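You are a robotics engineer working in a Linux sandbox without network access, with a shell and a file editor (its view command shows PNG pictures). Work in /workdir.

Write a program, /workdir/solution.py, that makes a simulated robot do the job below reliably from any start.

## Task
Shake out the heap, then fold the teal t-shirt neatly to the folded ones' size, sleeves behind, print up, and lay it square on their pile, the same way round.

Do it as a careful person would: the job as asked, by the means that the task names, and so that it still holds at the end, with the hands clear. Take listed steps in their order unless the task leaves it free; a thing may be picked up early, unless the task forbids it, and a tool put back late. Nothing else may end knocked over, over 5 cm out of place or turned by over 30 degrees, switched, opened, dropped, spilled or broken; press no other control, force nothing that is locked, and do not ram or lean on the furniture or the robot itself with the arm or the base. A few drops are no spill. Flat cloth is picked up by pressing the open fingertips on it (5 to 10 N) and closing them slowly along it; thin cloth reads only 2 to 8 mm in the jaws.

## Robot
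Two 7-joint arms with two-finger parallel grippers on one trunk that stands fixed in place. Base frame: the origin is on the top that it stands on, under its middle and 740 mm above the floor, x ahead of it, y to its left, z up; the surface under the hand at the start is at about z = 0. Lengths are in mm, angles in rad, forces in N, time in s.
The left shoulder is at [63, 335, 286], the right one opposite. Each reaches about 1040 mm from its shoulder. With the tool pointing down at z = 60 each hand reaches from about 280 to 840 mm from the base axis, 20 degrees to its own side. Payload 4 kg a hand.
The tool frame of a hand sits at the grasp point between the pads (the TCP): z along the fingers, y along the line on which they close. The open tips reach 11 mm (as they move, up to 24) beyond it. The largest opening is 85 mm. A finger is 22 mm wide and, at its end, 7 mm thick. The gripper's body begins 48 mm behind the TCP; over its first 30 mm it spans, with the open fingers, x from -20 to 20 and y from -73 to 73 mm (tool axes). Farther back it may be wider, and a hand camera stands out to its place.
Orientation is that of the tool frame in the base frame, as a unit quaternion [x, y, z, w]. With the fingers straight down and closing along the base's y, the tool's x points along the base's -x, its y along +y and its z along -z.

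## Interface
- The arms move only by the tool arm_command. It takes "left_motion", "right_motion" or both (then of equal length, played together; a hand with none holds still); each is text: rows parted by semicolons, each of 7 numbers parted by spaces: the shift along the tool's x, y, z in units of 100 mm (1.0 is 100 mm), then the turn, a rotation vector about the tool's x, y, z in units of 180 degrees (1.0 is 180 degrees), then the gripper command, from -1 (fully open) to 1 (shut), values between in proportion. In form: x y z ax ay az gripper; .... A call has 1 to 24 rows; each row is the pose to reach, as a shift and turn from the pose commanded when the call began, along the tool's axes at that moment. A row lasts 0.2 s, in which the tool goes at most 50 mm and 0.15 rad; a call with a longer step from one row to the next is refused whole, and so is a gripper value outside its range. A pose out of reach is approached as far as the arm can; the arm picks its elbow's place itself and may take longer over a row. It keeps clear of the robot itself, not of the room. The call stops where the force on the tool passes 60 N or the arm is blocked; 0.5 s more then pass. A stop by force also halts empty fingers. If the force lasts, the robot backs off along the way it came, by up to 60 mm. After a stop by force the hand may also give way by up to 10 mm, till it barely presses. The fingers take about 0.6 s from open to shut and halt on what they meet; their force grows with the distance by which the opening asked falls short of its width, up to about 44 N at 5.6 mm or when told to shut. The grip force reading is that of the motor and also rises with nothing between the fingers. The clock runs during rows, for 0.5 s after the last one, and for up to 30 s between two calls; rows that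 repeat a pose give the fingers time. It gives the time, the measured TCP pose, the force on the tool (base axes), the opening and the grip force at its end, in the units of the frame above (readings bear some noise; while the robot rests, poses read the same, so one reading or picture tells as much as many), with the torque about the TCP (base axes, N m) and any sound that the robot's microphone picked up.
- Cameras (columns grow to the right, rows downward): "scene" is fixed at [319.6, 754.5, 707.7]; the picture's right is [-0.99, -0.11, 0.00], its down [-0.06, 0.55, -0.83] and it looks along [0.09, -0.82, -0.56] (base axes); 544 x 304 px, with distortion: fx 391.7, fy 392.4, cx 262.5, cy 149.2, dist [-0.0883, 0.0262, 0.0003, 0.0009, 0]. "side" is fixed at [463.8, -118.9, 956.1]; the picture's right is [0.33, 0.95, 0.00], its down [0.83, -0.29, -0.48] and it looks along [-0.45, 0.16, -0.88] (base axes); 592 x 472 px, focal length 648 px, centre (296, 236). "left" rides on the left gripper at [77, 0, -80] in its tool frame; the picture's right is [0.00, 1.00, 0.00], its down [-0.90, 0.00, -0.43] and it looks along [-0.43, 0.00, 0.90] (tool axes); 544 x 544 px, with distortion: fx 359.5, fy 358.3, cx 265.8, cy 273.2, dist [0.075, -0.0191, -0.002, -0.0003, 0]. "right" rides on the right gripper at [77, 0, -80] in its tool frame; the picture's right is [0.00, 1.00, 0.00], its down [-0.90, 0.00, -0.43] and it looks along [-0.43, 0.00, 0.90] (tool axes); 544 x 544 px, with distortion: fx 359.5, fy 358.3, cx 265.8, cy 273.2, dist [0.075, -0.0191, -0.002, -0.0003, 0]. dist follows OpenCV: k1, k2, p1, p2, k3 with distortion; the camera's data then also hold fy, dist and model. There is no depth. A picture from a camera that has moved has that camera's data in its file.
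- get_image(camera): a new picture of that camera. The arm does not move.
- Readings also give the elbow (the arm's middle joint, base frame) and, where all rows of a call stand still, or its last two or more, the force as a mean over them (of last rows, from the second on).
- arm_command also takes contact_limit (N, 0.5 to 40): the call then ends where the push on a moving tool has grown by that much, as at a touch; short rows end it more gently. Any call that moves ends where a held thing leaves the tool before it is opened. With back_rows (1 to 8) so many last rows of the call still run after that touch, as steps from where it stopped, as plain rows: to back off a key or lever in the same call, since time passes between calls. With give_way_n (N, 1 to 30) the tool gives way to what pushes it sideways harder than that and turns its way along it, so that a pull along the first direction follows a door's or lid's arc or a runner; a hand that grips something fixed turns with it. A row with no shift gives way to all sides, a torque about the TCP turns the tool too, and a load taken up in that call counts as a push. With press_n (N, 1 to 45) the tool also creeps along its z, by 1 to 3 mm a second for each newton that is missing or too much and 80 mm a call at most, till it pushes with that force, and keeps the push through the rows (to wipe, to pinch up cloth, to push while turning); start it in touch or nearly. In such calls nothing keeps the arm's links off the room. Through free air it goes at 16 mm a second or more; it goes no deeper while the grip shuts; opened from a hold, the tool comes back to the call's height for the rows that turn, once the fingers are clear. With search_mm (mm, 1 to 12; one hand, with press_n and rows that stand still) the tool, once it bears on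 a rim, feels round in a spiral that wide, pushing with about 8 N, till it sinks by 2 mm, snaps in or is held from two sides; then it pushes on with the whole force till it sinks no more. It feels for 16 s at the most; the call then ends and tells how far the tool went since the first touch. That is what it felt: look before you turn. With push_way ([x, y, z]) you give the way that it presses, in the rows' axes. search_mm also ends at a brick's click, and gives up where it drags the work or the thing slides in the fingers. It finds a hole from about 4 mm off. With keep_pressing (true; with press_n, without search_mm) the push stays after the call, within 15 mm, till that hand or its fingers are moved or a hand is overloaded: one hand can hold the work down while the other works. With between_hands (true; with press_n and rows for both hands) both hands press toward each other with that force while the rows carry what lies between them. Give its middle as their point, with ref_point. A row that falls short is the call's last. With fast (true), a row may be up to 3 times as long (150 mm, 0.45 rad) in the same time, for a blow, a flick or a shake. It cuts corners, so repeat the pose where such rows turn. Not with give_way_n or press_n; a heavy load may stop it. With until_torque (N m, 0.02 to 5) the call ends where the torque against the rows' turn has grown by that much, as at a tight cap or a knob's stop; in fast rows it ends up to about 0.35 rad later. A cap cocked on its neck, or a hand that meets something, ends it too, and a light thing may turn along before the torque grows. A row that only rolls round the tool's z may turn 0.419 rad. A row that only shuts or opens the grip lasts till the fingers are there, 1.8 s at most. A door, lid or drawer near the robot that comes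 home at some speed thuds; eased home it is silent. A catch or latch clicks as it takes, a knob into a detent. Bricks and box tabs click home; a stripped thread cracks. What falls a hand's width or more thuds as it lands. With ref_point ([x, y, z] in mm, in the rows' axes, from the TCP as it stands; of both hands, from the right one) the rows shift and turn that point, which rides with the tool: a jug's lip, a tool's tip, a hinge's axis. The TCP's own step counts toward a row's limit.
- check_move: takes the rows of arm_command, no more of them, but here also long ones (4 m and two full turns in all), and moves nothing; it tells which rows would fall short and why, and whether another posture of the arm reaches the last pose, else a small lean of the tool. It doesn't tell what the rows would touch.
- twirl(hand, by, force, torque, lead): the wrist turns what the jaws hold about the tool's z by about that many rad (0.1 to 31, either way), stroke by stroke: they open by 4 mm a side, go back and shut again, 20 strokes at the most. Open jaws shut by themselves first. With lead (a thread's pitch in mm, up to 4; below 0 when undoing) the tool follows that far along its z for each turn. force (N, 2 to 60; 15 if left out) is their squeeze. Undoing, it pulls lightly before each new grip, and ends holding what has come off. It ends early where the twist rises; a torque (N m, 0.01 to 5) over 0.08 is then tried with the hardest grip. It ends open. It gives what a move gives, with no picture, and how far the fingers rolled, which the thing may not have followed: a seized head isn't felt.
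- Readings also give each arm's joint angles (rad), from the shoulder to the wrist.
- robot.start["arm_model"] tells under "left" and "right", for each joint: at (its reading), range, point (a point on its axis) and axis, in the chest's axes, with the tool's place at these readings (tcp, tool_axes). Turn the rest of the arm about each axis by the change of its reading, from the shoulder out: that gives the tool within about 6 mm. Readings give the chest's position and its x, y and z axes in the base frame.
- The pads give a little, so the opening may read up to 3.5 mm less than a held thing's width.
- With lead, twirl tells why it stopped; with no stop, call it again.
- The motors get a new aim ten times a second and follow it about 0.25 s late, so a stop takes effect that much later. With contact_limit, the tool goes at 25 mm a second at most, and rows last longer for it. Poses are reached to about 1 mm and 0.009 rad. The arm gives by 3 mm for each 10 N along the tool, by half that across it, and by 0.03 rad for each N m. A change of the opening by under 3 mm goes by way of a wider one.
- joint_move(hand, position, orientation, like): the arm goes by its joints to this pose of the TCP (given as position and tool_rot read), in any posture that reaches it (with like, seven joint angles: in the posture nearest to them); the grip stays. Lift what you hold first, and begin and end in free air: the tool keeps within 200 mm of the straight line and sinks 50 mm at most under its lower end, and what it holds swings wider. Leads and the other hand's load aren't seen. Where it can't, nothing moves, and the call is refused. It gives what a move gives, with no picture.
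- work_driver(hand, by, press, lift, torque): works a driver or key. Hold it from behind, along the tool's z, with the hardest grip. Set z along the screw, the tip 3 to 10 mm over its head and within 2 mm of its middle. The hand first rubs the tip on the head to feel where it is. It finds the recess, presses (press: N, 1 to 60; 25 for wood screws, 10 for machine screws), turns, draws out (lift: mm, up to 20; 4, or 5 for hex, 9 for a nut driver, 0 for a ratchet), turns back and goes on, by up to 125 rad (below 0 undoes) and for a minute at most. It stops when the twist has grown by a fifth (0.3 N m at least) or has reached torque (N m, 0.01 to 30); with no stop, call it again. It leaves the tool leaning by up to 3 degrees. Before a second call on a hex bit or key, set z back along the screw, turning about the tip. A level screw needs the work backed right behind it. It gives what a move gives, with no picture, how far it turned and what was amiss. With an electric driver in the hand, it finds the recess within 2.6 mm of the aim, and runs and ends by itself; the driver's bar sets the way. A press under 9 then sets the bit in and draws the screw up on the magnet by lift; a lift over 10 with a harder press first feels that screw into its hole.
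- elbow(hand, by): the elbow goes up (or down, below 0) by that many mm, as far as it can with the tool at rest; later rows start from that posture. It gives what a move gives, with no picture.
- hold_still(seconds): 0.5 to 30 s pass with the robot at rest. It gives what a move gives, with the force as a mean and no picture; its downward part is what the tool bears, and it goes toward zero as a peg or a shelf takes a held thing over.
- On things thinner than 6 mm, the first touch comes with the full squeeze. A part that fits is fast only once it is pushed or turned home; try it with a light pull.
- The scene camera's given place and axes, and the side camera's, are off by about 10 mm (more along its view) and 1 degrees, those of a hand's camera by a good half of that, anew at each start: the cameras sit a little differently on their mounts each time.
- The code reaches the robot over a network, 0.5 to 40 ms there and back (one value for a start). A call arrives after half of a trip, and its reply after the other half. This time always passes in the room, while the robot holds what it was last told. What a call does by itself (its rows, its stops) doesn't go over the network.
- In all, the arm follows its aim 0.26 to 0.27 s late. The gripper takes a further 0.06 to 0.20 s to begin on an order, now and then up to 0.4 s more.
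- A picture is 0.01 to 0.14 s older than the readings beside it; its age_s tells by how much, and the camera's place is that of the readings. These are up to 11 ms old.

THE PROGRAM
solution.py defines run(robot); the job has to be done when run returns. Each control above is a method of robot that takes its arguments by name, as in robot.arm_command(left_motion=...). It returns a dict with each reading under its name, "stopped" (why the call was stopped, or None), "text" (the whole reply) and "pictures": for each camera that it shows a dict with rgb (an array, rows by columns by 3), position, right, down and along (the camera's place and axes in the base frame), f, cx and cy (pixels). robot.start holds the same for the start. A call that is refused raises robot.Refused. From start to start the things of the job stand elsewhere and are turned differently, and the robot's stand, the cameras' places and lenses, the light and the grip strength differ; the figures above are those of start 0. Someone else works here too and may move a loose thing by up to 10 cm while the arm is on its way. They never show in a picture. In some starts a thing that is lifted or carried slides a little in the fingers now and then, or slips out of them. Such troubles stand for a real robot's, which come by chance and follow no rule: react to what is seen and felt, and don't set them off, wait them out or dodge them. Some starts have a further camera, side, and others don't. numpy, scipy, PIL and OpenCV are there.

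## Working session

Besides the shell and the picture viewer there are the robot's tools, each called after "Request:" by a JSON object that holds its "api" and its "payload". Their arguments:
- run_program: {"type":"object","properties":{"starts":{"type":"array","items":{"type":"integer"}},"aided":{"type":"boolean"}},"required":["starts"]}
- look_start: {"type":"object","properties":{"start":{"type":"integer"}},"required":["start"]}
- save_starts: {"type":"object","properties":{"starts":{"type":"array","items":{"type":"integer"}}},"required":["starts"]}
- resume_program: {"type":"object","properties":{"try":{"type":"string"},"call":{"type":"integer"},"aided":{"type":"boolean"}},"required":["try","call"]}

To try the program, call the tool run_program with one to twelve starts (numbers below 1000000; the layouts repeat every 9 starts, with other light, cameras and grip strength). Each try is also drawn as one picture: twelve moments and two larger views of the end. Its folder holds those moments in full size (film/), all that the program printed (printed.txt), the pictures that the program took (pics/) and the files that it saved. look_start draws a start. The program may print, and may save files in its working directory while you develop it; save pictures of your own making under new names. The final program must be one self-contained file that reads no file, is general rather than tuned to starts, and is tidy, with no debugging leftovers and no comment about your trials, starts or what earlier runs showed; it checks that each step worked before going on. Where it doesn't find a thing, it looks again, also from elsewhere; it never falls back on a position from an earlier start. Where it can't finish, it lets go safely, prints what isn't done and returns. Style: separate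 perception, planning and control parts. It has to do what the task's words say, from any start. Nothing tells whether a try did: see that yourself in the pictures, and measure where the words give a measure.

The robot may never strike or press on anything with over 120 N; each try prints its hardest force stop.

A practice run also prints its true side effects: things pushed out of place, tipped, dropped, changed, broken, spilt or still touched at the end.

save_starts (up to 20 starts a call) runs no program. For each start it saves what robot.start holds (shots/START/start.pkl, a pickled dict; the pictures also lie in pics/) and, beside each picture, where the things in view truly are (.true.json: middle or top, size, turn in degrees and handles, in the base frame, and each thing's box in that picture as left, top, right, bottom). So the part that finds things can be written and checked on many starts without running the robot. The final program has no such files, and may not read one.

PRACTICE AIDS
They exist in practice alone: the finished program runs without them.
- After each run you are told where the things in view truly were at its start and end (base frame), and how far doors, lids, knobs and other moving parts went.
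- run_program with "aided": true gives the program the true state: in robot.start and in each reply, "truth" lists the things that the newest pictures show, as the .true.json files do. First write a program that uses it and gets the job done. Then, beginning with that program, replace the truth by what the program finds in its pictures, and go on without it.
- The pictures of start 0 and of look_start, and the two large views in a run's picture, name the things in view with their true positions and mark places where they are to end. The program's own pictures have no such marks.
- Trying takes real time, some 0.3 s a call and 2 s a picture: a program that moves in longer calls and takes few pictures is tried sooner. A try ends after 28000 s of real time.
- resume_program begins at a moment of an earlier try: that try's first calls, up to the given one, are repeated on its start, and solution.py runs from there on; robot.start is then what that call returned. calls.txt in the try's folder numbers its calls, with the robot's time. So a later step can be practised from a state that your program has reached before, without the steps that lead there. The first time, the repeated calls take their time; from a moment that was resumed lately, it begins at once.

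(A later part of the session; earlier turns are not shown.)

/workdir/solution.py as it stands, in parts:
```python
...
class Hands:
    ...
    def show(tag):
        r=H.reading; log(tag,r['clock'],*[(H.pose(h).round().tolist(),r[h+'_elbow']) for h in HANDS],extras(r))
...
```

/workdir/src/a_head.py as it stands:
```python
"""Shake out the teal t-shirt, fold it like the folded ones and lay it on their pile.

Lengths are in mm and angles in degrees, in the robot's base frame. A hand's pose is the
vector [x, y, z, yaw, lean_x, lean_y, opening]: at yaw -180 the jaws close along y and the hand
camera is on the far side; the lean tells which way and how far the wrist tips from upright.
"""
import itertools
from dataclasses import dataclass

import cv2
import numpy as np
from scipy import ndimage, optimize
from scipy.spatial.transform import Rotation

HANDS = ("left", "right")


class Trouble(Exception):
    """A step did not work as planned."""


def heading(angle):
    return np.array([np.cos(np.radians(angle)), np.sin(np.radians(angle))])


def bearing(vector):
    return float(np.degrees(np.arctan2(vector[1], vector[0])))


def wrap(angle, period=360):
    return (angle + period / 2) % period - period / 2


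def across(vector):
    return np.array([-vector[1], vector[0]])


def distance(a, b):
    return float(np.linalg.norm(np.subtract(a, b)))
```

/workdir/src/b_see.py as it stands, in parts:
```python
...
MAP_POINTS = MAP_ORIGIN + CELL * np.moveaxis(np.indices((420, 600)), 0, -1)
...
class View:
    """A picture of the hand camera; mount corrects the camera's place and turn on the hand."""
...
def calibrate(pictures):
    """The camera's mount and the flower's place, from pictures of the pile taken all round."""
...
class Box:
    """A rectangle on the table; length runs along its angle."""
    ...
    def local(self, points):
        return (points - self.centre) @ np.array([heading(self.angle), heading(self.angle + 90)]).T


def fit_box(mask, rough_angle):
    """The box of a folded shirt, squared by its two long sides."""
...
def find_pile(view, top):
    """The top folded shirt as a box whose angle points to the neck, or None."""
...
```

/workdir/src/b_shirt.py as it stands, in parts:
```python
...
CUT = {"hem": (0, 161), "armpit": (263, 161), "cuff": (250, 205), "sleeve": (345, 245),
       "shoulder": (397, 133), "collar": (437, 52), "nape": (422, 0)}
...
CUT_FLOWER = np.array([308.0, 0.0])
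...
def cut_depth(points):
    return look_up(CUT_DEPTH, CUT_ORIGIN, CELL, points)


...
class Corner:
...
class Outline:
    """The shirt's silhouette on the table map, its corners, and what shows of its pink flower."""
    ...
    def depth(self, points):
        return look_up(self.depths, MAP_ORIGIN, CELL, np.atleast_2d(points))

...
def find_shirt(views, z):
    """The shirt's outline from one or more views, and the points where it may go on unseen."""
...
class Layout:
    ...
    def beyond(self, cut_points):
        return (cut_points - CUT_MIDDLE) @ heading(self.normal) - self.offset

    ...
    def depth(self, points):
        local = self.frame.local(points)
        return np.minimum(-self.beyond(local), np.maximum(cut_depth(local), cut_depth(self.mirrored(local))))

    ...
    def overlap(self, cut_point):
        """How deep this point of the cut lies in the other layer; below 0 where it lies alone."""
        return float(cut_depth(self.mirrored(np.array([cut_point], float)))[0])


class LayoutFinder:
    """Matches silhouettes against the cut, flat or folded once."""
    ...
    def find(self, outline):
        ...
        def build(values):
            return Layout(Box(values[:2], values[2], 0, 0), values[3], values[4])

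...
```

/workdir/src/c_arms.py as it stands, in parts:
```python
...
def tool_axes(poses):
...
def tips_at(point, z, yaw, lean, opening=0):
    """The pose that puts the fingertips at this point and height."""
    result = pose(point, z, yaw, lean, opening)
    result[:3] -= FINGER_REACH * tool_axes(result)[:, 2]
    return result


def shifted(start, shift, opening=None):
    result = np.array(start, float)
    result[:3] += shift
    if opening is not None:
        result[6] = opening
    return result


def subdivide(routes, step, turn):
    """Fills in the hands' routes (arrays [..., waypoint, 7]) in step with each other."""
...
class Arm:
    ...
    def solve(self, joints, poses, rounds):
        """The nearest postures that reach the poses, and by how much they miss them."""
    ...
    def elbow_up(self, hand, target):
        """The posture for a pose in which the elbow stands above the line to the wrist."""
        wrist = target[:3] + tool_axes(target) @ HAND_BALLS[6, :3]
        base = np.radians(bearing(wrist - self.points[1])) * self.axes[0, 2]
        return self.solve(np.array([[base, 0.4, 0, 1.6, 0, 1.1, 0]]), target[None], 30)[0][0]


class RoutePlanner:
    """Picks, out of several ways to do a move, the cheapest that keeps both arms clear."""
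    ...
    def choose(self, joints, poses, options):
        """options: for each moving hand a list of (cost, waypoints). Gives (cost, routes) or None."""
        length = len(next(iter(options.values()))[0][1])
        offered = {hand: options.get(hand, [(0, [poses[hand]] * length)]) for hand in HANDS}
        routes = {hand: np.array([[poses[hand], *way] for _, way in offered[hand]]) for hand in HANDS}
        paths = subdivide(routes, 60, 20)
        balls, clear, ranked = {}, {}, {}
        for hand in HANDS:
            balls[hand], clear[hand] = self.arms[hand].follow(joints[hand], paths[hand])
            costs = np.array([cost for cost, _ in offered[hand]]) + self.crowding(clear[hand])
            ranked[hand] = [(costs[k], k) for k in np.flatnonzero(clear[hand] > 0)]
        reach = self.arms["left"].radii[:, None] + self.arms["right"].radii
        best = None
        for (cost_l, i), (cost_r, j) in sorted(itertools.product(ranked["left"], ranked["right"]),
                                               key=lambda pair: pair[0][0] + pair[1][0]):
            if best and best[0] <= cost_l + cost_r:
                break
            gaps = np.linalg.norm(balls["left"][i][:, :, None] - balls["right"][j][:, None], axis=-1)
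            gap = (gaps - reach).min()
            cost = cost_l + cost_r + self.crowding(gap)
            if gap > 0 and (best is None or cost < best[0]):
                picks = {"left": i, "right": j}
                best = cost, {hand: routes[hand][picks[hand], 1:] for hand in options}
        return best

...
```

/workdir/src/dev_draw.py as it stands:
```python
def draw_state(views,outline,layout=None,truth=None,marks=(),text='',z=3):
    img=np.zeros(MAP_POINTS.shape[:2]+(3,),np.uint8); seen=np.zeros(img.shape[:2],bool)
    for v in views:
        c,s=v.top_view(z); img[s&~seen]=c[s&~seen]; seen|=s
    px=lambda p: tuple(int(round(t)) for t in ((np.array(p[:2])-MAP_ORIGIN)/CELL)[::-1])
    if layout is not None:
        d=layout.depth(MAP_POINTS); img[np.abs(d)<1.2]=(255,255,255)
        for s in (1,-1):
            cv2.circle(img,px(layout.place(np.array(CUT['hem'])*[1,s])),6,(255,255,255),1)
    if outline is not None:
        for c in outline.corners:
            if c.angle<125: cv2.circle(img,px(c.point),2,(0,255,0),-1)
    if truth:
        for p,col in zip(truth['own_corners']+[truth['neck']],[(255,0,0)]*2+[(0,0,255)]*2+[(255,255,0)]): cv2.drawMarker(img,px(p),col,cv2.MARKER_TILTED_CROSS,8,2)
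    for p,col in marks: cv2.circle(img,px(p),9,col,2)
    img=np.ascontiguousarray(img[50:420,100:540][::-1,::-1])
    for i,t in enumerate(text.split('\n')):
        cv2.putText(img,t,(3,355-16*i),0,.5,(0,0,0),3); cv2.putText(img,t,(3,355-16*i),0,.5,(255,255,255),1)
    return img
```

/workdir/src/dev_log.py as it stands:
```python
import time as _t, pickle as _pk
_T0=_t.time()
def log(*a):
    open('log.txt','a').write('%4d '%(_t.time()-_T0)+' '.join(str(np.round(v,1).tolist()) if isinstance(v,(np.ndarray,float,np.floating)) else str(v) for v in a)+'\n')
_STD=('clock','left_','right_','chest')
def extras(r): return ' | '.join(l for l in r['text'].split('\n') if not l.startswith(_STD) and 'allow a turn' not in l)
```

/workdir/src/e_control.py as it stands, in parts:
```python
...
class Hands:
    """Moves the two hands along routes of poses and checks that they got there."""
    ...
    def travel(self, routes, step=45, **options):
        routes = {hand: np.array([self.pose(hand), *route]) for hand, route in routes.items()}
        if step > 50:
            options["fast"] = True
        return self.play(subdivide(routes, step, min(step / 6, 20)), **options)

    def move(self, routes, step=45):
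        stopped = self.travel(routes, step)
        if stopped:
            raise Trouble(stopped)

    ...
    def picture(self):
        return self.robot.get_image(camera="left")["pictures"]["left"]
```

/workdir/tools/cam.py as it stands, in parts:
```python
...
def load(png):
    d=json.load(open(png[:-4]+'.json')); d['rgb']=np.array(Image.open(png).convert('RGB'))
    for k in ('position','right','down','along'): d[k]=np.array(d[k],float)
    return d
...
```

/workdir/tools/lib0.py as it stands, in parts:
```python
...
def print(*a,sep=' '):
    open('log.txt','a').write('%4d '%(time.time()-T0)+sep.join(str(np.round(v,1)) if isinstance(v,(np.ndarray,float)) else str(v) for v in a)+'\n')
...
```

View /workdir/view/a.png

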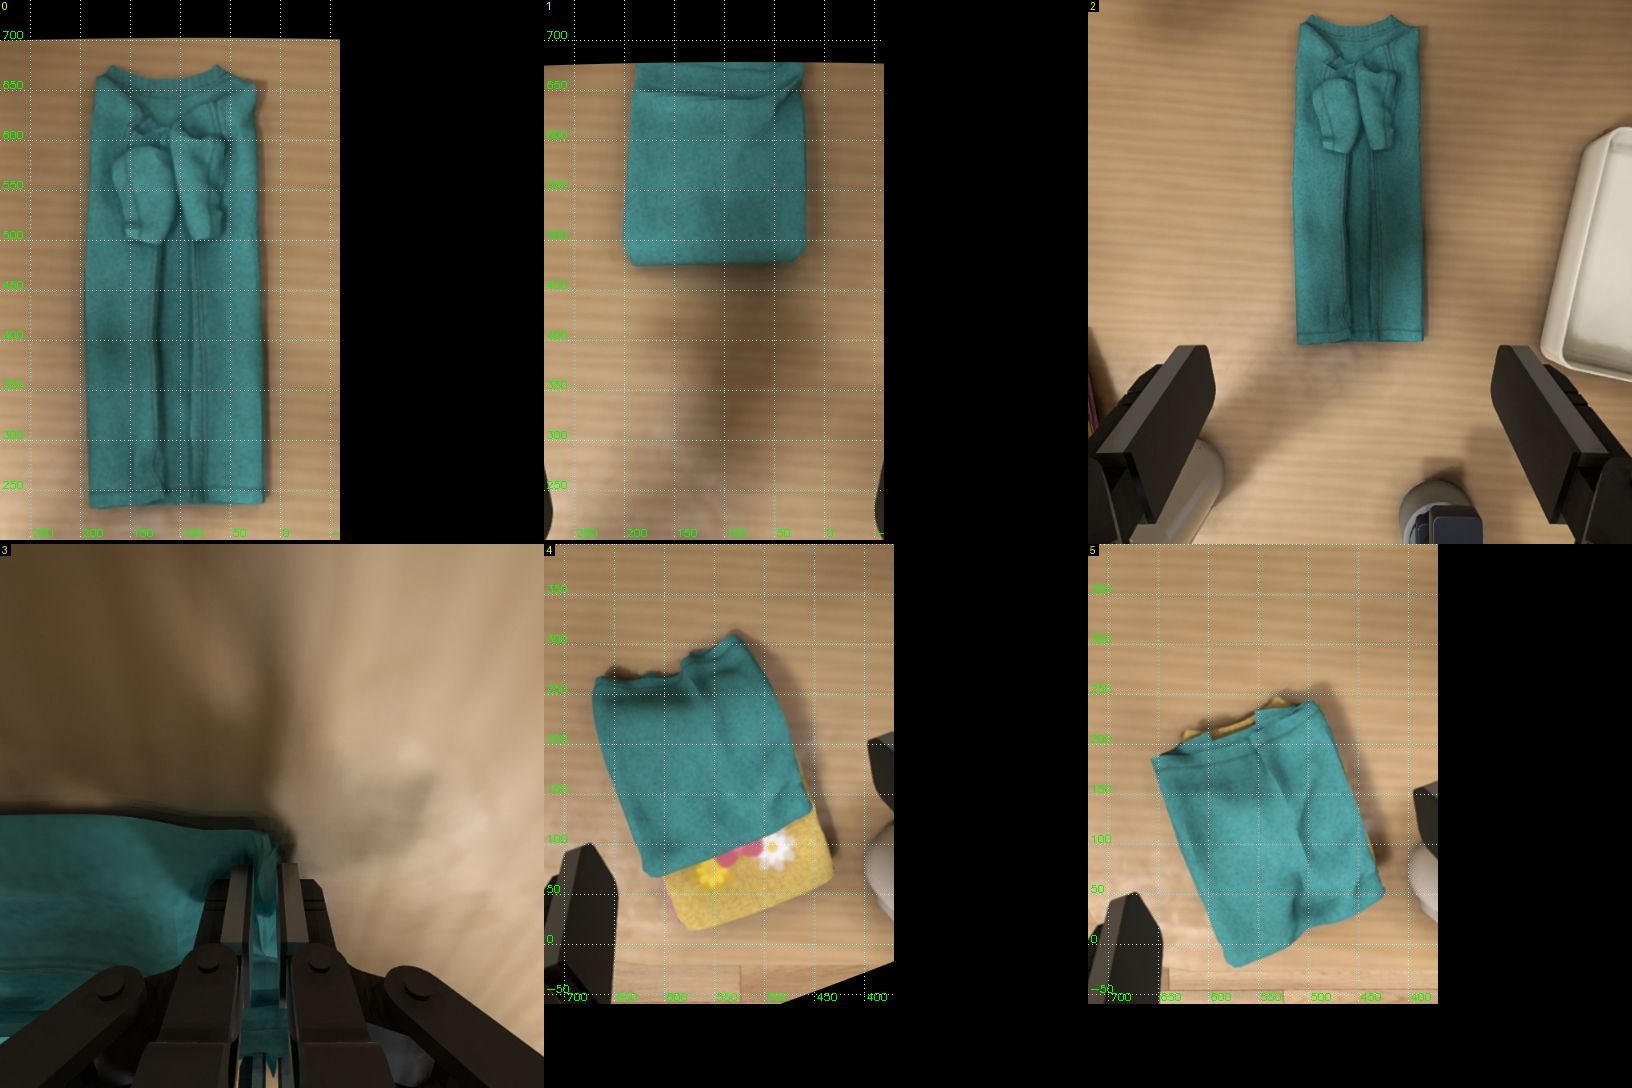

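```bash
cd /workdir && cat > src/d_plan.py <<'E'
# ------------------------------------------------------------------ planning: the cloth

UP = np.array([0, 0, 1.0])
PARKED = pose((420, -230), 200, opening=30)
HANG_X, HANG_Z = 360, 480
LAY_END_X = 606
WIDEST_HOLD = 540
PINCH_OPENING = 30


@dataclass
class Grip:
    """A place to pinch: the jaws close along the axis, or turned from it by one of the turns."""
    point: np.ndarray
    axis: float
    top: float = 2
    turns: tuple = (0,)


def camera_over(point, height, yaw=-180):
    """The pose in which the hand camera looks down on the point from this height."""
    result = pose(point, height, yaw, 13 * heading(yaw), 85)
    result[:3] -= tool_axes(result) @ [77, 0, -80]
    return result


def pinch_poses(grip):
    """(cost, pose just over the cloth) for every way of taking a grip; both tips land together."""
    for turn, half_turns in itertools.product(grip.turns, range(-2, 3)):
        yaw = wrap(grip.axis + turn - 90, 180) + 180 * half_turns
        for lean in (0, 10, -10, 18, -18, 26, -26) if -320 < yaw < -40 else ():
            cost = 0.5 * abs(turn) + 0.6 * abs(lean) + 0.03 * abs(yaw + 180)
            yield cost, tips_at(grip.point, grip.top + 10, yaw, lean * heading(yaw), PINCH_OPENING)


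def backed_off(start, by, opening=None):
    return shifted(start, -by * tool_axes(start)[:, 2], opening)


def pick_and_carry(grip, carries):
    """Routes that come down on the grip and go on by each of carries(pose), with their costs."""
    return [(cost + extra, [backed_off(at, 80), at, *way])
            for cost, at in pinch_poses(grip) for extra, way in carries(at)]


def lift_options(grips, middle):
    """Both hands take their grips and raise them side by side, the left hand to the left."""
    line = grips["left"].point - grips["right"].point
    turn = wrap(90 - bearing(line))

    def lift(side):
        place = (HANG_X, hold_middle(middle, np.linalg.norm(line)) + side * np.linalg.norm(line) / 2)

        def carries(at):
            yaw = np.clip(at[3] + turn, -280, -80)
            yield 0.3 * abs(yaw - at[3] - turn), [shifted(at, 70 * UP, 0), pose(place, HANG_Z, yaw)]
        return carries

    return {hand: pick_and_carry(grips[hand], lift(side)) for hand, side in zip(HANDS, (1, -1))}


def hold_middle(middle, spread):
    return max(middle, spread / 2 - 100)


def lay_options(held, first_x):
    """The hanging shirt touches down near the robot and is drawn out away from it."""
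    options = {}
    for hand, start in held.items():
        y, yaw = start[1], start[3]
        options[hand] = [(0.3 * (abs(inward) - back), [
            pose((first_x, y), HANG_Z - 20, yaw, (0, inward)),
            pose((0.45 * first_x + 0.55 * LAY_END_X, y), 190, yaw),
            tips_at((LAY_END_X - 60, y), 30, yaw, (back, 0)),
            tips_at((LAY_END_X, y), 8, yaw, (back, 0))])
            for inward, back in itertools.product((0, 12, -12), (0, -10, -20))]
    return options


def toss_options(grip):
    """The left hand alone takes a grip and raises the shirt clear of the table."""
    def carries(at):
        yield 0, [shifted(at, 130 * UP, 0), pose((400, 110), 400, -180, (-20, 0)), pose((430, 110), 570, -180, (-45, 0))]
    return {"left": pick_and_carry(grip, carries)}


def trail_options():
    """The shirt that hangs from the left hand is drawn out in a line across the table."""
    return {"left": [(0, [pose((430, -40), 480, -180, (-35, 0)), pose((430, 230), 170, -180, (-10, 0)),
                          tips_at((430, 410), 10, -180, (0, 0))])]}


def fold_options(grips, ends, rises, top):
    """Each hand carries its grip in an arch and sets it down at its end."""
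    def arch(hand):
        def carries(at):
            for extra in [np.zeros(2), *(size * heading(way) for size in (10, 20) for way in (0, 90, 180, 270))]:
                start, end = shifted(at, -10 * UP, 0), tips_at(ends[hand], top + 6, at[3], at[4:6] + extra)
                yield 0.5 * np.linalg.norm(extra), [
                    shifted(start + (end - start) * (1 - np.cos(angle)) / 2, rises[hand] * np.sin(angle) * UP)
                    for angle in np.linspace(0, np.pi, 9)[1:]]
        return carries

    return {hand: pick_and_carry(grips[hand], arch(hand)) for hand in HANDS}


def raise_options(grips, package):
    """Both hands peel the folded shirt off the table by its folded edge."""
    forward = np.r_[heading(package.angle), 0]

    def carries(at):
        if abs(at[3] + 90) < 60:
            start = shifted(at, 0 * UP, 0)
            yield 0, [shifted(start, along * forward + rise * UP) for along, rise in ((45, 95), (115, 205), (110, 270))]

    return {hand: pick_and_carry(grips[hand], carries) for hand in HANDS}


def stack_options(pile, top, spread, short):
    """The hanging package is laid on the pile neck first, to end short of home by that much."""
    end = short - pile.length / 2 + 25
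    steps = ((end + 200, top + 235), (end + 200, top + 190), (end + 85, top + 70), (end, top + 22))
    yaw = pile.angle - 90

    def way(side, leans):
        return [tips_at(pile.point(along, side * spread / 2), z, yaw, lean) for (along, z), lean in zip(steps, leans)]

    left = [(0.3 * lean, way(1, [lean * heading(pile.angle + 90)] * 4)) for lean in (8, 0, 16)]
    right = [(0.3 * (first + last), way(-1, np.linspace(first * heading(-105), last * heading(toward), 4)[[0, 0, 2, 3]]))
             for first, last, toward in itertools.product((40, 48, 56, 64), (22, 30, 38), (-90, -75, -60, -45))]
    return {"left": left, "right": right}


def drag_options(grip, shift):
    def carries(at):
        start = shifted(at, 0 * UP, 0)
        yield 0, [shifted(start, 4 * UP), shifted(start, np.r_[shift, 4]), shifted(start, np.r_[shift, -4])]
    return {"left": pick_and_carry(grip, carries)}


def corner_grip(corner, axis=None):
    inset = np.clip(11 / np.sin(np.radians(corner.angle) / 2), 11, 20)
    point = corner.point + inset * corner.inward
    if axis is None:
        return Grip(point, bearing(corner.inward), 6, (0, 30, -30, 60, -60, 90))
    return Grip(point, axis, 2, (0, 25, -25, 90))


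def free_corners(outline, layout):
    """The silhouette's corners that are corners of the cut lying alone, by (name, side)."""
    found = {}
    for name, side in itertools.product(("hem", "sleeve", "cuff", "shoulder", "collar"), (1, -1)):
        cut_point = np.array(CUT[name], float) * [1, side]
        place = layout.place(cut_point)
        corner = min(outline.corners, key=lambda c: distance(c.point, place) + 0.2 * c.angle)
        alone = layout.overlap(cut_point) < -15 or abs(layout.beyond(cut_point)) < 25
        if alone and distance(corner.point, place) < (35 if name == "hem" else 55):
            found[name, side] = corner
    return found


def hem_corners(outline, layout):
    """The hem's corners as (the one on the left, the one on the right, looking toward the neck)."""
    corners = free_corners(outline, layout) if layout.match > 0.8 else {}
    pair = [corners[key] for key in (("hem", 1), ("hem", -1)) if key in corners]
    if len(pair) < 2 or max(corner.angle for corner in pair) > 125:
        return None
    if not 200 < distance(pair[0].point, pair[1].point) < 345:
        return None
    inward = pair[0].inward + pair[1].inward
    return pair if (pair[0].point - pair[1].point) @ across(inward) > 0 else pair[::-1]


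def print_is_up(outline, layout):
    """Which face of the shirt's lower part is up: True, False, or None if it does not show."""
    if layout.beyond(CUT_FLOWER) > -25 or layout.overlap(CUT_FLOWER) > 25 or layout.beyond(np.zeros(2)) > 0:
        return None
    return outline.flower_area > 1200


def side_grips(outline, frame, side):
    """Grips on one side edge of the flat shirt, at the hem and on top of the sleeve."""
    axis = frame.angle + 90
    hem = next((frame.point(22, side * aside) for aside in range(160, 120, -2)
                if outline.depth(frame.point(22, side * aside))[0] > 10), None)
    sleeve = next((frame.point(along, side * aside) for aside in (174, 162, 150) for along in range(372, 330, -3)
                   if outline.depth(frame.point(along, side * aside))[0] > 10), None)
    if hem is None or sleeve is None:
        return None
    return Grip(hem, axis, 2, (0, 20, -20)), Grip(sleeve, axis, 2, (0, 20, -20, 40, -40))


def both_ways(first, second):
    return [{"left": first, "right": second}, {"left": second, "right": first}]


def opening_holds(outline, layout, last_ends):
    """Two-handed holds that should open the shirt further: (name, grips), the most promising first."""
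    hem = hem_corners(outline, layout)
    if hem:
        grips = [corner_grip(corner, bearing(hem[0].point - hem[1].point)) for corner in hem]
        face = print_is_up(outline, layout)
        for up in (face,) if face is not None else (False, True):
            yield "hem", [both_ways(*grips)[not up]]
    if layout.match > 0.8:
        corners = free_corners(outline, layout)
        tops = ("sleeve", "shoulder", "cuff")
        pairs = [(("hem", side), (name, side)) for name in tops for side in (1, -1)]
        pairs += [((name, 1), (other, -1)) for name in tops for other in tops]
        for first, second in pairs:
            if first in corners and second in corners:
                points = corners[first].point, corners[second].point
                if distance(*points) > 200 and not are_ends(points, last_ends):
                    yield first[0] + "-" + second[0], both_ways(corner_grip(corners[first]), corner_grip(corners[second]))
    for first, second in sorted(itertools.combinations(outline.corners, 2),
                                key=lambda pair: -promise(outline, pair, last_ends))[:6]:
        if distance(first.point, second.point) > 180:
            yield "corners", both_ways(corner_grip(first), corner_grip(second))


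def are_ends(points, ends):
    return len(ends) == 2 and all(min(distance(point, end) for end in ends) < 70 for point in points)


def promise(outline, pair, last_ends):
    """Sharp corners far apart are likely true corners; cloth on both sides of them would hang folded."""
    first, second = pair
    share = np.mean((outline.points - first.point) @ across(second.point - first.point) > 0)
    return (distance(first.point, second.point) - 1.5 * (first.angle + second.angle) - 150 * min(share, 1 - share)
            - 300 * are_ends((first.point, second.point), last_ends))


def lone_grips(outline):
    """Single grips, the sharpest and most outlying corner first."""
    ranked = sorted(outline.corners, key=lambda corner: corner.angle - 0.5 * distance(corner.point, outline.centre))
    return [corner_grip(corner) for corner in ranked]


def lies_ready(outline, layout):
    """Whether the shirt lies flat, print down, with its neck toward the robot."""
    frame = layout.frame
    if layout.match < 0.9 or outline.flower is not None or abs(wrap(frame.angle - 180)) > 12:
        return False
    body = [frame.point(along, side * aside) for side in (1, -1) for along, aside in (
        (8, 0), (8, 80), (12, 148), (100, 150), (200, 150), (300, 172), (350, 150), (385, 115), (412, 52), (408, 0))]
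    return outline.depth(np.array(body)).min() > -3


E
cat > src/e_control2.py <<'E'
    def go(self, targets):
        """Takes empty hands to their targets, together or one ahead of the other."""
        options = {}
        for hand, target in targets.items():
            start = self.pose(hand)
            raised = shifted(start, max(target[2] - start[2], 0) * UP)
            level = shifted(target, (start[2] - target[2]) * UP)
            options[hand] = [(cost, [via, target]) for cost, via in
                             ((0, (start + target) / 2), (5, start), (5, target), (8, raised), (8, level))]
        plan = self.plan(options)
        if plan is None:
            raise Trouble("no clear way for the arms")
        self.move(plan[1], 110)

    def pinch(self, routes):
        """Comes down on the cloth, presses on it and closes the jaws; checks that they hold cloth."""
        self.move({hand: route[:1] for hand, route in routes.items()}, 110)
        self.move({hand: [backed_off(route[1], 8)] for hand, route in routes.items()})
        openings = np.r_[[1] * 5, np.linspace(0.8, 0, 5), 0, 0]
        paths = {hand: [shifted(self.pose(hand), 0.3 * (k % 2) * self.axes(hand)[:, 0], share * route[1][6])
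                        for k, share in enumerate(openings)] for hand, route in routes.items()}
        self.play(paths, press_n=6.5)
        return self.holding(routes)

    def holding(self, hands):
        return all(0.7 < self.width(hand) < 20 for hand in hands)

    def carry(self, routes, step=45):
        self.move(routes, step)
        if not self.holding(routes):
            raise Trouble("the cloth slipped out of the jaws")

    def release(self, hands):
        self.play({hand: [shifted(self.pose(hand), rise * UP, PINCH_OPENING) for rise in (1, 2, 3, 4)] for hand in hands})
        self.move({hand: [backed_off(self.pose(hand), 80)] for hand in hands})

    def stretch(self, widest):
        """Draws the hands apart until the cloth between them is taut."""
        extra = (widest - distance(self.position("left"), self.position("right"))) / 2
        if extra > 3:
            self.travel({hand: [shifted(self.pose(hand), (0, side * extra, 0))] for hand, side in zip(HANDS, (1, -1))},
                        10, contact_limit=2.5)
            self.carry({hand: [shifted(self.pose(hand), (0, -3 * side, 0))] for hand, side in zip(HANDS, (1, -1))})

    def shake(self, hands, stroke):
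        beats = (1, 1, -1, -1) * 3 + (0,)
        stopped = self.play({hand: [shifted(self.pose(hand), beat * stroke) for beat in beats] for hand in hands}, fast=True)
        if stopped or not self.holding(hands):
            raise Trouble(stopped or "the cloth slipped out of the jaws")


E
cat > src/f_task.py <<'E'
# ------------------------------------------------------------------ the job

class Job:
    def __init__(self, robot):
        self.hands = Hands(robot)
        self.finder = LayoutFinder()
        self.mount = np.zeros(6)
        self.pile = self.pile_top = None
        self.middle = 105
        self.last_ends = []

    # ---- looking

    def picture_from(self, target):
        self.hands.go({"left": target, "right": PARKED})
        return self.hands.picture()

    def view(self, point, height):
        return View(self.picture_from(camera_over(point, height)), self.mount)

    def survey_pile(self):
        self.hands.take_posture("left", pose((330, 430), 400))
        self.hands.take_posture("right", PARKED)
        round_trip = [pose((280, 480), 430, -260, opening=85), pose((190, 560), 270, -180, (-12, 0), 85),
                      pose((280, 560), 430, -100, opening=85), pose((220, 330), 480, -180, (-12, 0), 85)]
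        pictures = [self.picture_from(target) for target in round_trip]
        found = calibrate(pictures)
        if found is None:
            raise Trouble("the pile was not found")
        self.mount, flower = found
        self.pile_top = flower[2]
        piles = [find_pile(View(picture, self.mount), self.pile_top) for picture in pictures]
        self.pile = next((pile for pile in piles if pile), None)
        if self.pile is None:
            raise Trouble("the pile was not found")

    def look(self, point=None, height=590, z=3):
        """The shirt's outline; looks from further places until all of it has been seen."""
        point = (410, self.middle) if point is None else point
        views = [self.view(point, height)]
        elsewhere = [(300, 0), (300, 520), (480, 480)]
        for _ in range(4):
            outline, unseen = find_shirt(views, z)
            if outline and len(unseen) < 4:
                break
            if outline is None and not elsewhere:
                raise Trouble("the teal shirt was not found")
            point = np.clip(unseen.mean(0), (260, -60), (480, 560)) if outline else elsewhere.pop(0)
            views.append(self.view(point, 520))
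        self.views = views
        return outline

    # ---- shaking out

    def best_plan(self, choices):
        plans = [plan for plan in map(self.hands.plan, choices) if plan]
        return min(plans, key=lambda plan: plan[0])[1] if plans else None

    def toss(self, outline):
        """Lifts the shirt by one corner, shakes it and draws it out in a line."""
        routes = next(filter(None, (self.best_plan([toss_options(grip)]) for grip in lone_grips(outline))), None)
        if routes is None:
            raise Trouble("the shirt is out of reach")
        if not self.hands.pinch(routes):
            raise Trouble("the pinch missed")
        self.hands.carry({"left": routes["left"][2:]})
        self.hands.shake(["left"], 45 * UP)
        self.hands.carry(self.best_plan([trail_options()]))
        self.hands.release(["left"])
        self.last_ends = []

    def spread(self, routes):
        """Lifts the shirt with both hands, stretches and shakes it and draws it out on the table."""
        if not self.hands.pinch(routes):
            raise Trouble("the pinch missed")
        self.hands.carry({hand: route[2:] for hand, route in routes.items()})
        self.hands.stretch(WIDEST_HOLD)
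        self.hands.shake(HANDS, 25 * UP)
        held = {hand: self.hands.pose(hand) for hand in HANDS}
        spread = held["left"][1] - held["right"][1]
        sideways = hold_middle(self.middle, spread) + spread / 2 - held["left"][1]
        held = {hand: shifted(start, (0, sideways, 0)) for hand, start in held.items()}
        lay = next(filter(None, (self.best_plan([lay_options(held, x)]) for x in range(160, 400, 40))), None)
        if lay is None:
            raise Trouble("no clear way to lay the shirt down")
        self.hands.carry(lay, 40)
        self.last_ends = [self.hands.position(hand)[:2] for hand in HANDS]
        self.hands.release(HANDS)

    def shake_out(self):
        """Works on the shirt until it lies flat, print down; gives its outline and frame."""
        for _ in range(self.CYCLES):
            outline = self.look()
            layout = self.finder.find(outline)
            if lies_ready(outline, layout):
                return outline, layout.frame
            try:
                self.open_further(outline, layout)
            except Trouble as trouble:
                self.let_go(trouble)
        raise Trouble("the shirt could not be spread out")

    CYCLES = 7

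    def open_further(self, outline, layout):
        if outline.span > 320:
            for self.hold, choices in opening_holds(outline, layout, self.last_ends):
                routes = self.best_plan([lift_options(grips, self.middle) for grips in choices])
                if routes:
                    return self.spread(routes)
        return self.toss(outline)

    def let_go(self, trouble):
        """Sets down whatever is still held and draws the hands back."""
        low = {hand: [pose(self.hands.position(hand), min(self.hands.position(hand)[2], 110), *(
            lambda p: (p[3], p[4:6], p[6]))(self.hands.pose(hand)))] for hand in HANDS if self.hands.aim[hand][6] < 5}
        if low:
            self.hands.travel(low)
            self.hands.release(list(low))
        self.last_ends = []

    # ---- folding

    def fold(self, choices):
        routes = self.best_plan(choices)
        if routes is None:
            raise Trouble("the fold is out of reach")
        if not self.hands.pinch(routes):
            raise Trouble("the pinch missed")
        self.hands.carry({hand: route[2:] for hand, route in routes.items()})
        self.hands.release(HANDS)

    def fold_sides(self, outline, frame):
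        crease = self.pile.width / 2 + 2
        for side in (-1, 1):
            grips = side_grips(outline, frame, side)
            if grips is None:
                raise Trouble("a side edge is not in its place")
            spots = [frame.local(grip.point) for grip in grips]
            ends = [frame.point(along, side * (2 * crease - 6) - aside) for along, aside in spots]
            self.fold([fold_options(*parts, 4) for parts in zip(both_ways(*grips), both_ways(*ends), both_ways(45, 65))])
            outline = self.look()
        return fit_box(outline.mask, frame.angle)

    def fold_in_half(self, strip):
        hem = -strip.length / 2
        crease = strip.length / 2 - self.pile.length - 3
        asides = dict(zip(HANDS, (-68, 68)))
        grips = {hand: Grip(strip.point(hem + 10, aside), strip.angle, 6) for hand, aside in asides.items()}
        ends = {hand: strip.point(2 * crease - hem - 35, aside) for hand, aside in asides.items()}
        self.fold([fold_options(grips, ends, dict.fromkeys(HANDS, 150), 16)])
        return fit_box(self.look(z=10).mask, strip.angle)

    def stack(self, package):
        grips = {hand: Grip(package.point(8 - package.length / 2, aside), package.angle, 10)
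                 for hand, aside in zip(HANDS, (-66, 66))}
        routes = self.best_plan([raise_options(grips, package)])
        if routes is None:
            raise Trouble("the folded shirt is out of reach")
        if not self.hands.pinch(routes):
            raise Trouble("the pinch missed")
        self.hands.carry({hand: route[2:] for hand, route in routes.items()}, 35)
        lay = next(filter(None, (self.best_plan([stack_options(self.pile, 42, 132, short)])
                                 for short in range(0, 140, 15))), None)
        if lay is None:
            raise Trouble("the pile is out of reach")
        self.hands.carry({hand: route[:1] for hand, route in lay.items()}, 35)
        self.hands.carry({hand: route[1:] for hand, route in lay.items()}, 25)
        self.hands.release(HANDS)

    def square_up(self):
        for _ in range(3):
            outline = self.look(self.pile.point(60), 500, 48)
            package = fit_box(outline.mask, self.pile.angle)
            edge = package.point(-package.length / 2)
            shift = self.pile.point(-self.pile.length / 2 - 2) - edge
            if shift @ heading(self.pile.angle) > -10:
                return package
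            grip = Grip(package.point(8 - package.length / 2), package.angle, 52)
            routes = self.best_plan([drag_options(grip, shift + 8 * heading(self.pile.angle))])
            if routes is None:
                raise Trouble("the pile is out of reach")
            if self.hands.pinch(routes):
                self.hands.carry({"left": routes["left"][2:]}, 15)
            self.hands.release(["left"])

    def do(self):
        self.survey_pile()
        strip = self.fold_sides(*self.shake_out())
        self.stack(self.fold_in_half(strip))
        self.square_up()


def run(robot):
    job = Job(robot)
    try:
        job.do()
    except (Trouble, robot.Refused) as trouble:
        job.let_go(trouble)
        print("Not done:", trouble)
E
python3 - <<'E'
s=open('/workdir/src/e_control.py').read().rstrip()+'\n\n'+open('/workdir/src/e_control2.py').read()
open('/workdir/src/e_control.py','w').write(s)
E
rm src/e_control2.py
cat > tools/build.sh <<'E'
#!/bin/bash
# build.sh [dev|final] [extra file]
cd /workdir
cat src/a_head.py src/b_see.py src/b_shirt.py src/c_arms.py src/d_plan.py src/e_control.py src/f_task.py > core.py
if [ "$1" = final ]; then cp core.py solution.py; else cat core.py src/dev_log.py src/dev_draw.py src/dev.py $2 > solution.py; fi
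python3 -c "exec(open('solution.py').read())"
E
chmod +x tools/build.sh; touch src/dev.py; tools/build.sh
cat > tools/fake.py <<'E'
"""kinematic stand-in for Hands: offline feasibility checks"""
import pickle,time
exec(open('/workdir/core.py').read(),globals())
np.set_printoptions(suppress=True,linewidth=200)
ST=pickle.load(open('/workdir/shots/0/start.pkl','rb'))
class Fake(Hands):
    def __init__(s):
        s.planner=RoutePlanner(ST); s.aim={}; s.reading={}
        s.take_posture('left',camera_over((410,105),590)); s.take_posture('right',PARKED)
    def take_posture(s,h,t): s.aim[h]=t; s.reading[h+'_joint angles']=s.planner.arms[h].elbow_up(h,t)
    def pose(s,h): return s.aim[h]
    def position(s,h): return s.aim[h][:3]
    def axes(s,h): return tool_axes(s.aim[h])
    def width(s,h): return 3
    def play(s,paths,**k):
        for h,p in paths.items():
            q=s.reading[h+'_joint angles'][None]
            for x in p: q,_=s.planner.arms[h].solve(q,np.array(x)[None],3)
            s.reading[h+'_joint angles']=q[0]; s.aim[h]=np.array(p[-1])
    def elbow(s,h): return s.planner.arms[h].forward(s.reading[h+'_joint angles'][None])[2][0,3].round()
def fakejob():
    j=Job.__new__(Job); j.hands=Fake(); j.middle=105; j.last_ends=[]; return j
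def brief(r): return r and {h:[np.round(v[k][:6]).astype(int).tolist() for k in (1,-1)] for h,v in r.items()}
E
cat > /tmp/t3.py <<'E'
exec(open('/workdir/tools/fake.py').read())
j=fakejob(); print(j.hands.elbow('left'),j.hands.elbow('right'))
orig=Job.best_plan
def bp(s,c):
    t=time.time(); pl=[s.hands.plan(o) for o in c]; r=orig(s,c); print('   plan',[p and round(p[0]) for p in pl],'%.1fs'%((time.time()-t)/2),brief(r)); return r
Job.best_plan=bp
def outline_of(frame,f):
    m=f(frame.local(MAP_POINTS)); return Outline(m,m&False)
for hx,yc,ang in ((620,105,180),(620,90,175),(630,130,186)):
    frame=Box(np.array([hx,yc],float),ang,0,0)
    o=outline_of(frame,lambda l: cut_depth(l)>0)
    j=fakejob(); j.pile=Box(np.array([128,533.]),20,218,178)
    def look(*a,**k): j.hands.go({'left':camera_over((410,105),590),'right':PARKED}); print(' look',j.hands.elbow('left'),j.hands.elbow('right')); return o
    j.look=look
    try:
        j.fold_sides(o,frame)
        j.fold_in_half(Box(frame.point(218),ang,436,180))
        j.stack(Box(frame.point(326),ang,222,180)); j.hands.go({'left':camera_over(j.pile.point(60),500),'right':PARKED})
    except Trouble as e: print('TROUBLE',e)
E
python3 /tmp/t3.py
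```

```text
[ 74. 321. 706.] [ 172. -299.  690.]
   plan [11, 17] 0.5s {'left': [[598, 253, 36, -180, 0, 0], [598, 133, 34, -180, 0, 0]], 'right': [[264, 279, 35, -180, 18, 0], [264, 107, 33, -180, 18, 0]]}
 look [ 72. 320. 706.] [ 173. -303.  690.]
   plan [0, 0] 0.4s {'left': [[598, -43, 36, -180, 0, 0], [598, 77, 34, -180, 0, 0]], 'right': [[257, -69, 36, -180, 0, 0], [257, 103, 34, -180, 0, 0]]}
 look [ 72. 320. 706.] [ 174. -305.  690.]
   plan [10] 0.2s {'left': [[610, 173, 40, -90, 0, 0], [229, 173, 46, -90, 10, 0]], 'right': [[610, 37, 40, -270, 0, 0], [225, 37, 46, -270, 0, 0]]}
 look [ 69. 317. 706.] [ 170. -291.  690.]
   plan [16] 0.0s {'left': [[397, 171, 44, -90, 0, 0], [287, 171, 314, -90, 0, 0]], 'right': [[397, 32, 43, -90, 0, -18], [287, 32, 313, -90, 0, -18]]}
   plan [None] 0.1s None
   plan [54] 0.1s {'left': [[229, 640, 256, -70, 0, 0], [41, 571, 88, -70, 0, 0]], 'right': [[270, 501, 250, -70, -10, -39], [92, 441, 86, -70, 16, -16]]}
TROUBLE no clear way for the arms
   plan [12, 17] 0.5s {'left': [[607, 242, 36, -185, -10, 1], [596, 118, 34, -185, -10, 1]], 'right': [[278, 295, 36, -185, 10, -1], [263, 123, 34, -185, 10, -1]]}
 look [ 71. 319. 706.] [ 173. -303.  690.]
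   plan [2, 0] 0.5s {'left': [[243, -52, 36, -185, 0, 0], [258, 120, 34, -185, 0, 0]], 'right': [[585, -58, 36, -185, 0, 0], [596, 66, 34, -185, 0, 0]]}
 look [ 72. 320. 706.] [ 173. -303.  690.]
   plan [10] 0.2s {'left': [[616, 159, 40, -95, 0, 0], [237, 192, 46, -95, 10, 0]], 'right': [[604, 23, 40, -275, 0, 0], [221, 57, 46, -275, 0, 0]]}
 look [ 69. 317. 706.] [ 169. -288.  690.]
   plan [16] 0.0s {'left': [[404, 175, 44, -95, 0, 0], [294, 185, 314, -95, 0, 0]], 'right': [[391, 36, 43, -95, -2, -18], [282, 46, 313, -95, -2, -18]]}
   plan [None] 0.1s None
   plan [54] 0.1s {'left': [[229, 640, 256, -70, 0, 0], [41, 571, 88, -70, 0, 0]], 'right': [[270, 501, 250, -70, -10, -39], [92, 441, 86, -70, 16, -16]]}
TROUBLE no clear way for the arms
   plan [12, 28] 0.5s {'left': [[588, 276, 36, -174, -10, -1], [601, 153, 34, -174, -10, -1]], 'right': [[255, 266, 36, -174, 10, 1], [273, 94, 34, -174, 10, 1]]}
 look [ 72. 319. 706.] [ 173. -304.  690.]
   plan [9, 9] 0.5s {'left': [[620, -22, 36, -174, -10, -1], [607, 101, 34, -174, -10, -1]], 'right': [[287, -81, 36, -174, 0, 0], [269, 90, 34, -174, 0, 0]]}
 look [ 71. 319. 706.] [ 173. -303.  690.]
   plan [10] 0.2s {'left': [[613, 197, 40, -84, 0, 0], [234, 156, 46, -84, 10, 0]], 'right': [[627, 61, 40, -264, 0, 0], [244, 21, 46, -264, 0, 0]]}
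 look [ 68. 316. 706.] [ 170. -290.  690.]
   plan [17] 0.0s {'left': [[401, 172, 44, -84, 0, 0], [292, 161, 314, -84, 0, 0]], 'right': [[416, 34, 43, -84, 2, -18], [306, 22, 313, -84, 2, -18]]}
   plan [None] 0.1s None
   plan [54] 0.1s {'left': [[229, 640, 256, -70, 0, 0], [41, 571, 88, -70, 0, 0]], 'right': [[270, 501, 250, -70, -10, -39], [92, 441, 86, -70, 16, -16]]}
TROUBLE no clear way for the arms
```

```bash
cd /workdir && python3 - <<'E'
import re
s=open('src/d_plan.py').read()
a=s.index('def stack_options'); b=s.index('def drag_options')
s=s[:a]+'''def stack_options(pile, top, spread, short):
    """The hanging package is laid on the pile neck first, short of home by that much; the last
    two waypoints take the empty hands away."""
    end = short - pile.length / 2 + 25
    steps = ((end + 200, top + 235), (end + 200, top + 190), (end + 85, top + 70), (end, top + 22))
    yaw = pile.angle - 90

    def way(side, first, last):
        leans = np.linspace(first, last, 4)[[0, 0, 2, 3]]
        down = [tips_at(pile.point(along, side * spread / 2), z, yaw, lean) for (along, z), lean in zip(steps, leans)]
        return [*down, backed_off(down[-1], 50, PINCH_OPENING), shifted(down[0], (0, 0, 0), PINCH_OPENING)]

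    left = [(0.3 * lean, way(1, *[lean * heading(pile.angle + 90)] * 2)) for lean in (0, 8, 16, 24)]
    right = [(0.3 * (first + last), way(-1, first * heading(-105), last * heading(toward)))
             for first, last, toward in itertools.product((40, 48, 56, 64), (22, 30, 38), (-90, -75, -60, -45, -30))]
    return {"left": left, "right": right}


'''+s[b:]
open('src/d_plan.py','w').write(s)
s=open('src/f_task.py').read()
s=s.replace('''        self.hands.carry({hand: route[1:] for hand, route in lay.items()}, 25)
        self.hands.release(HANDS)
''','''        self.hands.travel({hand: route[1:-2] for hand, route in lay.items()}, 25)
        self.hands.release(HANDS, 50)
        self.hands.move({hand: route[-1:] for hand, route in lay.items()})
''')
open('src/f_task.py','w').write(s)
s=open('src/e_control.py').read()
s=s.replace('def release(self, hands):','def release(self, hands, retreat=80):').replace('[backed_off(self.pose(hand), 80)] for hand in hands','[backed_off(self.pose(hand), retreat)] for hand in hands')
open('src/e_control.py','w').write(s)
s=open('src/c_arms.py').read()
s=s.replace('gap = (gaps - reach).min()','gap = (gaps - reach).min() - 5').replace('subdivide(routes, 60, 20)','subdivide(routes, 50, 17)')
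open('src/c_arms.py','w').write(s)
E
tools/build.sh; cat > /tmp/t4.py <<'E'
exec(open('/workdir/tools/fake.py').read())
orig=Job.best_plan
def bp(s,c):
    pl=[s.hands.plan(o) for o in c]; r=orig(s,c); print('   ',[p and round(p[0]) for p in pl],end=''); 
    if r and len(r['left'])==6: print({h:[np.round(v[k][:6]).astype(int).tolist() for k in (0,3)] for h,v in r.items()})
    return r
Job.best_plan=bp
for x,y,a in ((174,534,20),(203,530,10),(185,536,27),(128,533,20),(143,522,15),(117,516,13),(156,531,15),(159,522,7),(151,541,10),(117,516,30),(200,600,25),(100,500,0)):
    j=fakejob(); j.pile=Box(np.array([x,y],float),a,218,178); print((x,y,a),end='')
    try:
        j.stack(Box(np.array([294,105.]),180,222,180)); j.hands.go({'left':camera_over(j.pile.point(60),500),'right':PARKED})
    except Trouble as e: print('TROUBLE',e)
# random unfolding holds
Job.best_plan=orig
rng=np.random.default_rng(0); n=ok=0; t=time.time()
while n<60:
    a,b=rng.uniform([170,-120],[650,400],(2,2))
    if distance(a,b)<220: continue
    n+=1; j=fakejob(); g=[corner_grip(Corner(p,heading(bearing(q-p)+rng.uniform(-45,45)),90)) for p,q in ((a,b),(b,a))]
    r=j.best_plan([lift_options(x,105) for x in both_ways(*g)])
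    if not r: print('no',a.round(),b.round()); continue
    try: j.spread(r); j.hands.go({'left':camera_over((410,105),590),'right':PARKED}); ok+=1
    except Trouble as e: print('TROUBLE',e,a.round(),b.round(),brief(r))
print(ok,n,(time.time()-t)/n)
E
sed -i 's/    def elbow(s,h)/    def stretch(s,w): pass\n    def elbow(s,h)/' tools/fake.py; python3 /tmp/t4.py
```

```text
(174, 534, 20)    [16]    [27]{'left': [[260, 636, 301, -70, 0, 0], [72, 567, 88, -70, 0, 0]], 'right': [[300, 492, 290, -70, -14, -54], [128, 437, 85, -70, 26, -15]]}
(203, 530, 10)    [16]    [21]{'left': [[306, 615, 301, -80, 0, 0], [109, 580, 88, -80, 0, 0]], 'right': [[325, 470, 295, -80, -10, -39], [140, 442, 85, -80, 21, -21]]}
(185, 536, 27)    [16]    [26]{'left': [[255, 653, 300, -63, -7, 14], [77, 563, 87, -63, -7, 14]], 'right': [[314, 515, 295, -63, -10, -39], [151, 433, 85, -63, 26, -15]]}
(128, 533, 20)    [16]    [None]    [53]{'left': [[227, 643, 301, -70, -3, 8], [39, 575, 88, -70, -3, 8]], 'right': [[270, 501, 295, -70, -10, -39], [96, 441, 85, -70, 26, -15]]}
(143, 522, 15)    [16]    [None]    [47]{'left': [[252, 620, 301, -75, 0, 0], [59, 568, 88, -75, 0, 0]], 'right': [[282, 475, 293, -75, -12, -46], [104, 434, 85, -75, 26, -15]]}
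(117, 516, 13)    [16]    [None]    [None]    [59]{'left': [[244, 613, 301, -77, 0, 0], [50, 568, 88, -77, 0, 0]], 'right': [[269, 467, 293, -77, -12, -46], [90, 434, 85, -77, 26, -15]]}
(156, 531, 15)    [16]    [42]{'left': [[251, 625, 301, -75, 0, 0], [58, 573, 88, -75, 0, 0]], 'right': [[281, 480, 293, -75, -12, -46], [102, 440, 85, -75, 26, -15]]}
(159, 522, 7)    [16]    [42]{'left': [[266, 602, 301, -83, 0, 0], [68, 577, 88, -83, 0, 0]], 'right': [[278, 456, 295, -83, -10, -39], [94, 440, 85, -83, 26, -15]]}
(151, 541, 10)    [16]    [34]{'left': [[254, 626, 301, -80, 0, 0], [57, 591, 88, -80, 0, 0]], 'right': [[272, 477, 290, -80, -14, -54], [90, 455, 85, -80, 26, -15]]}
(117, 516, 30)    [16]    [None]    [None]    [61]{'left': [[209, 649, 301, -60, -4, 7], [36, 549, 88, -60, -4, 7]], 'right': [[272, 517, 295, -60, -10, -39], [116, 424, 83, -60, 33, -19]]}
(200, 600, 25)    [16]    [32]{'left': [[277, 709, 301, -65, 0, 0], [96, 624, 88, -65, 0, 0]], 'right': [[327, 568, 288, -65, -17, -62], [162, 494, 83, -65, 27, -27]]}
(100, 500, 0)    [16]    [None]    [None]    [None]    [None]    [73]{'left': [[276, 576, 299, -90, 0, 24], [76, 576, 86, -90, 0, 24]], 'right': [[271, 415, 290, -90, -14, -54], [89, 427, 83, -90, 33, -19]]}
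60 60 0.723866319656372
```

```bash
cd /workdir && cat > src/dev.py <<'E'
# ---- development hooks
_D={'n':0,'truth':None,'last':None,'things':{}}
def _save():
    if _D['last']:
        views,o,L,truth,marks,text,z=_D['last']
        cv2.imwrite('s%02d.jpg'%_D['n'],draw_state(views,o,L,truth,marks,text,z)[...,::-1],[cv2.IMWRITE_JPEG_QUALITY,92])
def _picture(self):
    r=self.robot.get_image(camera='left'); _D['clock']=r.get('clock')
    for t in r.get('truth') or []:
        if t['name'].startswith('teal'): _D['truth']=t
        else:
            old=_D['things'].get(t['name'])
            if old and distance(old['centre'],t['centre'])>4: log('MOVED',t['name'],old['centre'],t['centre'])
            _D['things'][t['name']]=t
    return r['pictures']['left']
Hands.picture=_picture
_look=Job.look
def look(self,point=None,height=590,z=3):
    o=_look(self,point,height,z); _D['n']+=1; L=self.finder.find(o); t=_D['truth']; r=self.hands.reading
    text='%d t%.0f cov %.2f m %.2f fl %.0f'%(_D['n'],r['clock'],o.cover,L.match,o.flower_area)
    _D['last']=[self.views,o,L if L.match>.7 else None,t,[],text,z]; _save()
    _pk.dump(dict(views=[v.__dict__ for v in self.views],truth=t,z=z,last_ends=self.last_ends,pile=self.pile.__dict__,things=_D['things']),open('s%02d.pkl'%_D['n'],'wb'))
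    log('LOOK',text,'views',len(self.views),'open',t and t['lies_open'],'top',t and t['top_z'],'elR',r['right_elbow'],'elL',r['left_elbow'])
    return o
Job.look=look
_pinch=Hands.pinch
def pinch(self,routes,*a,**k):
    if _D['last']:
        _D['last'][4]+=[(v[1],(255,0,255) if h=='left' else (255,160,0)) for h,v in routes.items()]; _D['last'][5]+='\n'+str(getattr(_D['job'],'hold','')); _save()
    t0=self.reading['clock']; ok=_pinch(self,routes,*a,**k); r=self.reading
    log(' pinch',getattr(_D['job'],'hold',''),ok,'%.0fs'%(r['clock']-t0),*[(h[0],self.pose(h)[:6].round().astype(int).tolist(),self.width(h),r[h+'_wrist_force'][2]) for h in routes]); _D['job'].hold=''
    return ok
Hands.pinch=pinch
_play=Hands.play
def play(self,paths,**o):
    s=_play(self,paths,**o); x=extras(self.reading)
    if (s or x) and not ('contact_limit' in o and 'touch' in str(s)): log('  play',list(o),s,'|',x[:200])
    if self.reading['right_elbow'][1]<-335: log('  ELBOW',self.reading['right_elbow'],self.pose('right'))
    return s
Hands.play=play
_stretch=Hands.stretch
def stretch(self,*a):
    d=distance(self.position('left'),self.position('right')); _stretch(self,*a)
    log('  stretch %.0f -> %.0f'%(d,distance(self.position('left'),self.position('right'))),[self.width(h) for h in HANDS],self.reading['right_wrist_force'])
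Hands.stretch=stretch
_let_go=Job.let_go
def let_go(self,trouble,*a): log('TROUBLE',repr(trouble)); return _let_go(self,trouble,*a)
Job.let_go=let_go
_fit_box=fit_box
def fit_box(*a):
    b=_fit_box(*a); log('  box',b.centre,b.angle,b.length,b.width); return b
_init=Job.__init__
def init(self,robot): _D['job']=self; _init(self,robot)
Job.__init__=init
_run=run
def run(robot):
    try: _run(robot)
    except Exception:
        import traceback; log('CRASH',traceback.format_exc())
    j=_D['job']; log('END',j.hands.reading['clock'],'mount',j.mount*[1,1,1,57,57,57],_D['truth'])
E
cat > tools/sheet.py <<'E'
"""sheet.py RUN [width] [first] [count]: one row of state pictures per start"""
import sys,glob
from PIL import Image, ImageDraw
pat=sys.argv[1]; w=int(sys.argv[2]) if len(sys.argv)>2 else 220; a=int(sys.argv[3]) if len(sys.argv)>3 else 0; n=int(sys.argv[4]) if len(sys.argv)>4 else 9
dirs=[d for p in pat.split(',') for d in sorted(glob.glob(f'/workdir/runs/{p}*'))]
rows=[(d,sorted(glob.glob(d+'/s*.jpg'))[a:][:n]) for d in dirs]; h=w*370//440
M=Image.new('RGB',(w*max(len(r) for _,r in rows),h*len(rows)))
for i,(d,r) in enumerate(rows):
    for k,f in enumerate(r): M.paste(Image.open(f).resize((w,h),Image.LANCZOS),(k*w,i*h))
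    ImageDraw.Draw(M).text((2,i*h),d.split('/')[-1],fill=(255,255,0))
M.save('/workdir/view/a.png')
E
tools/build.sh dev
```

```text
(no output)
```

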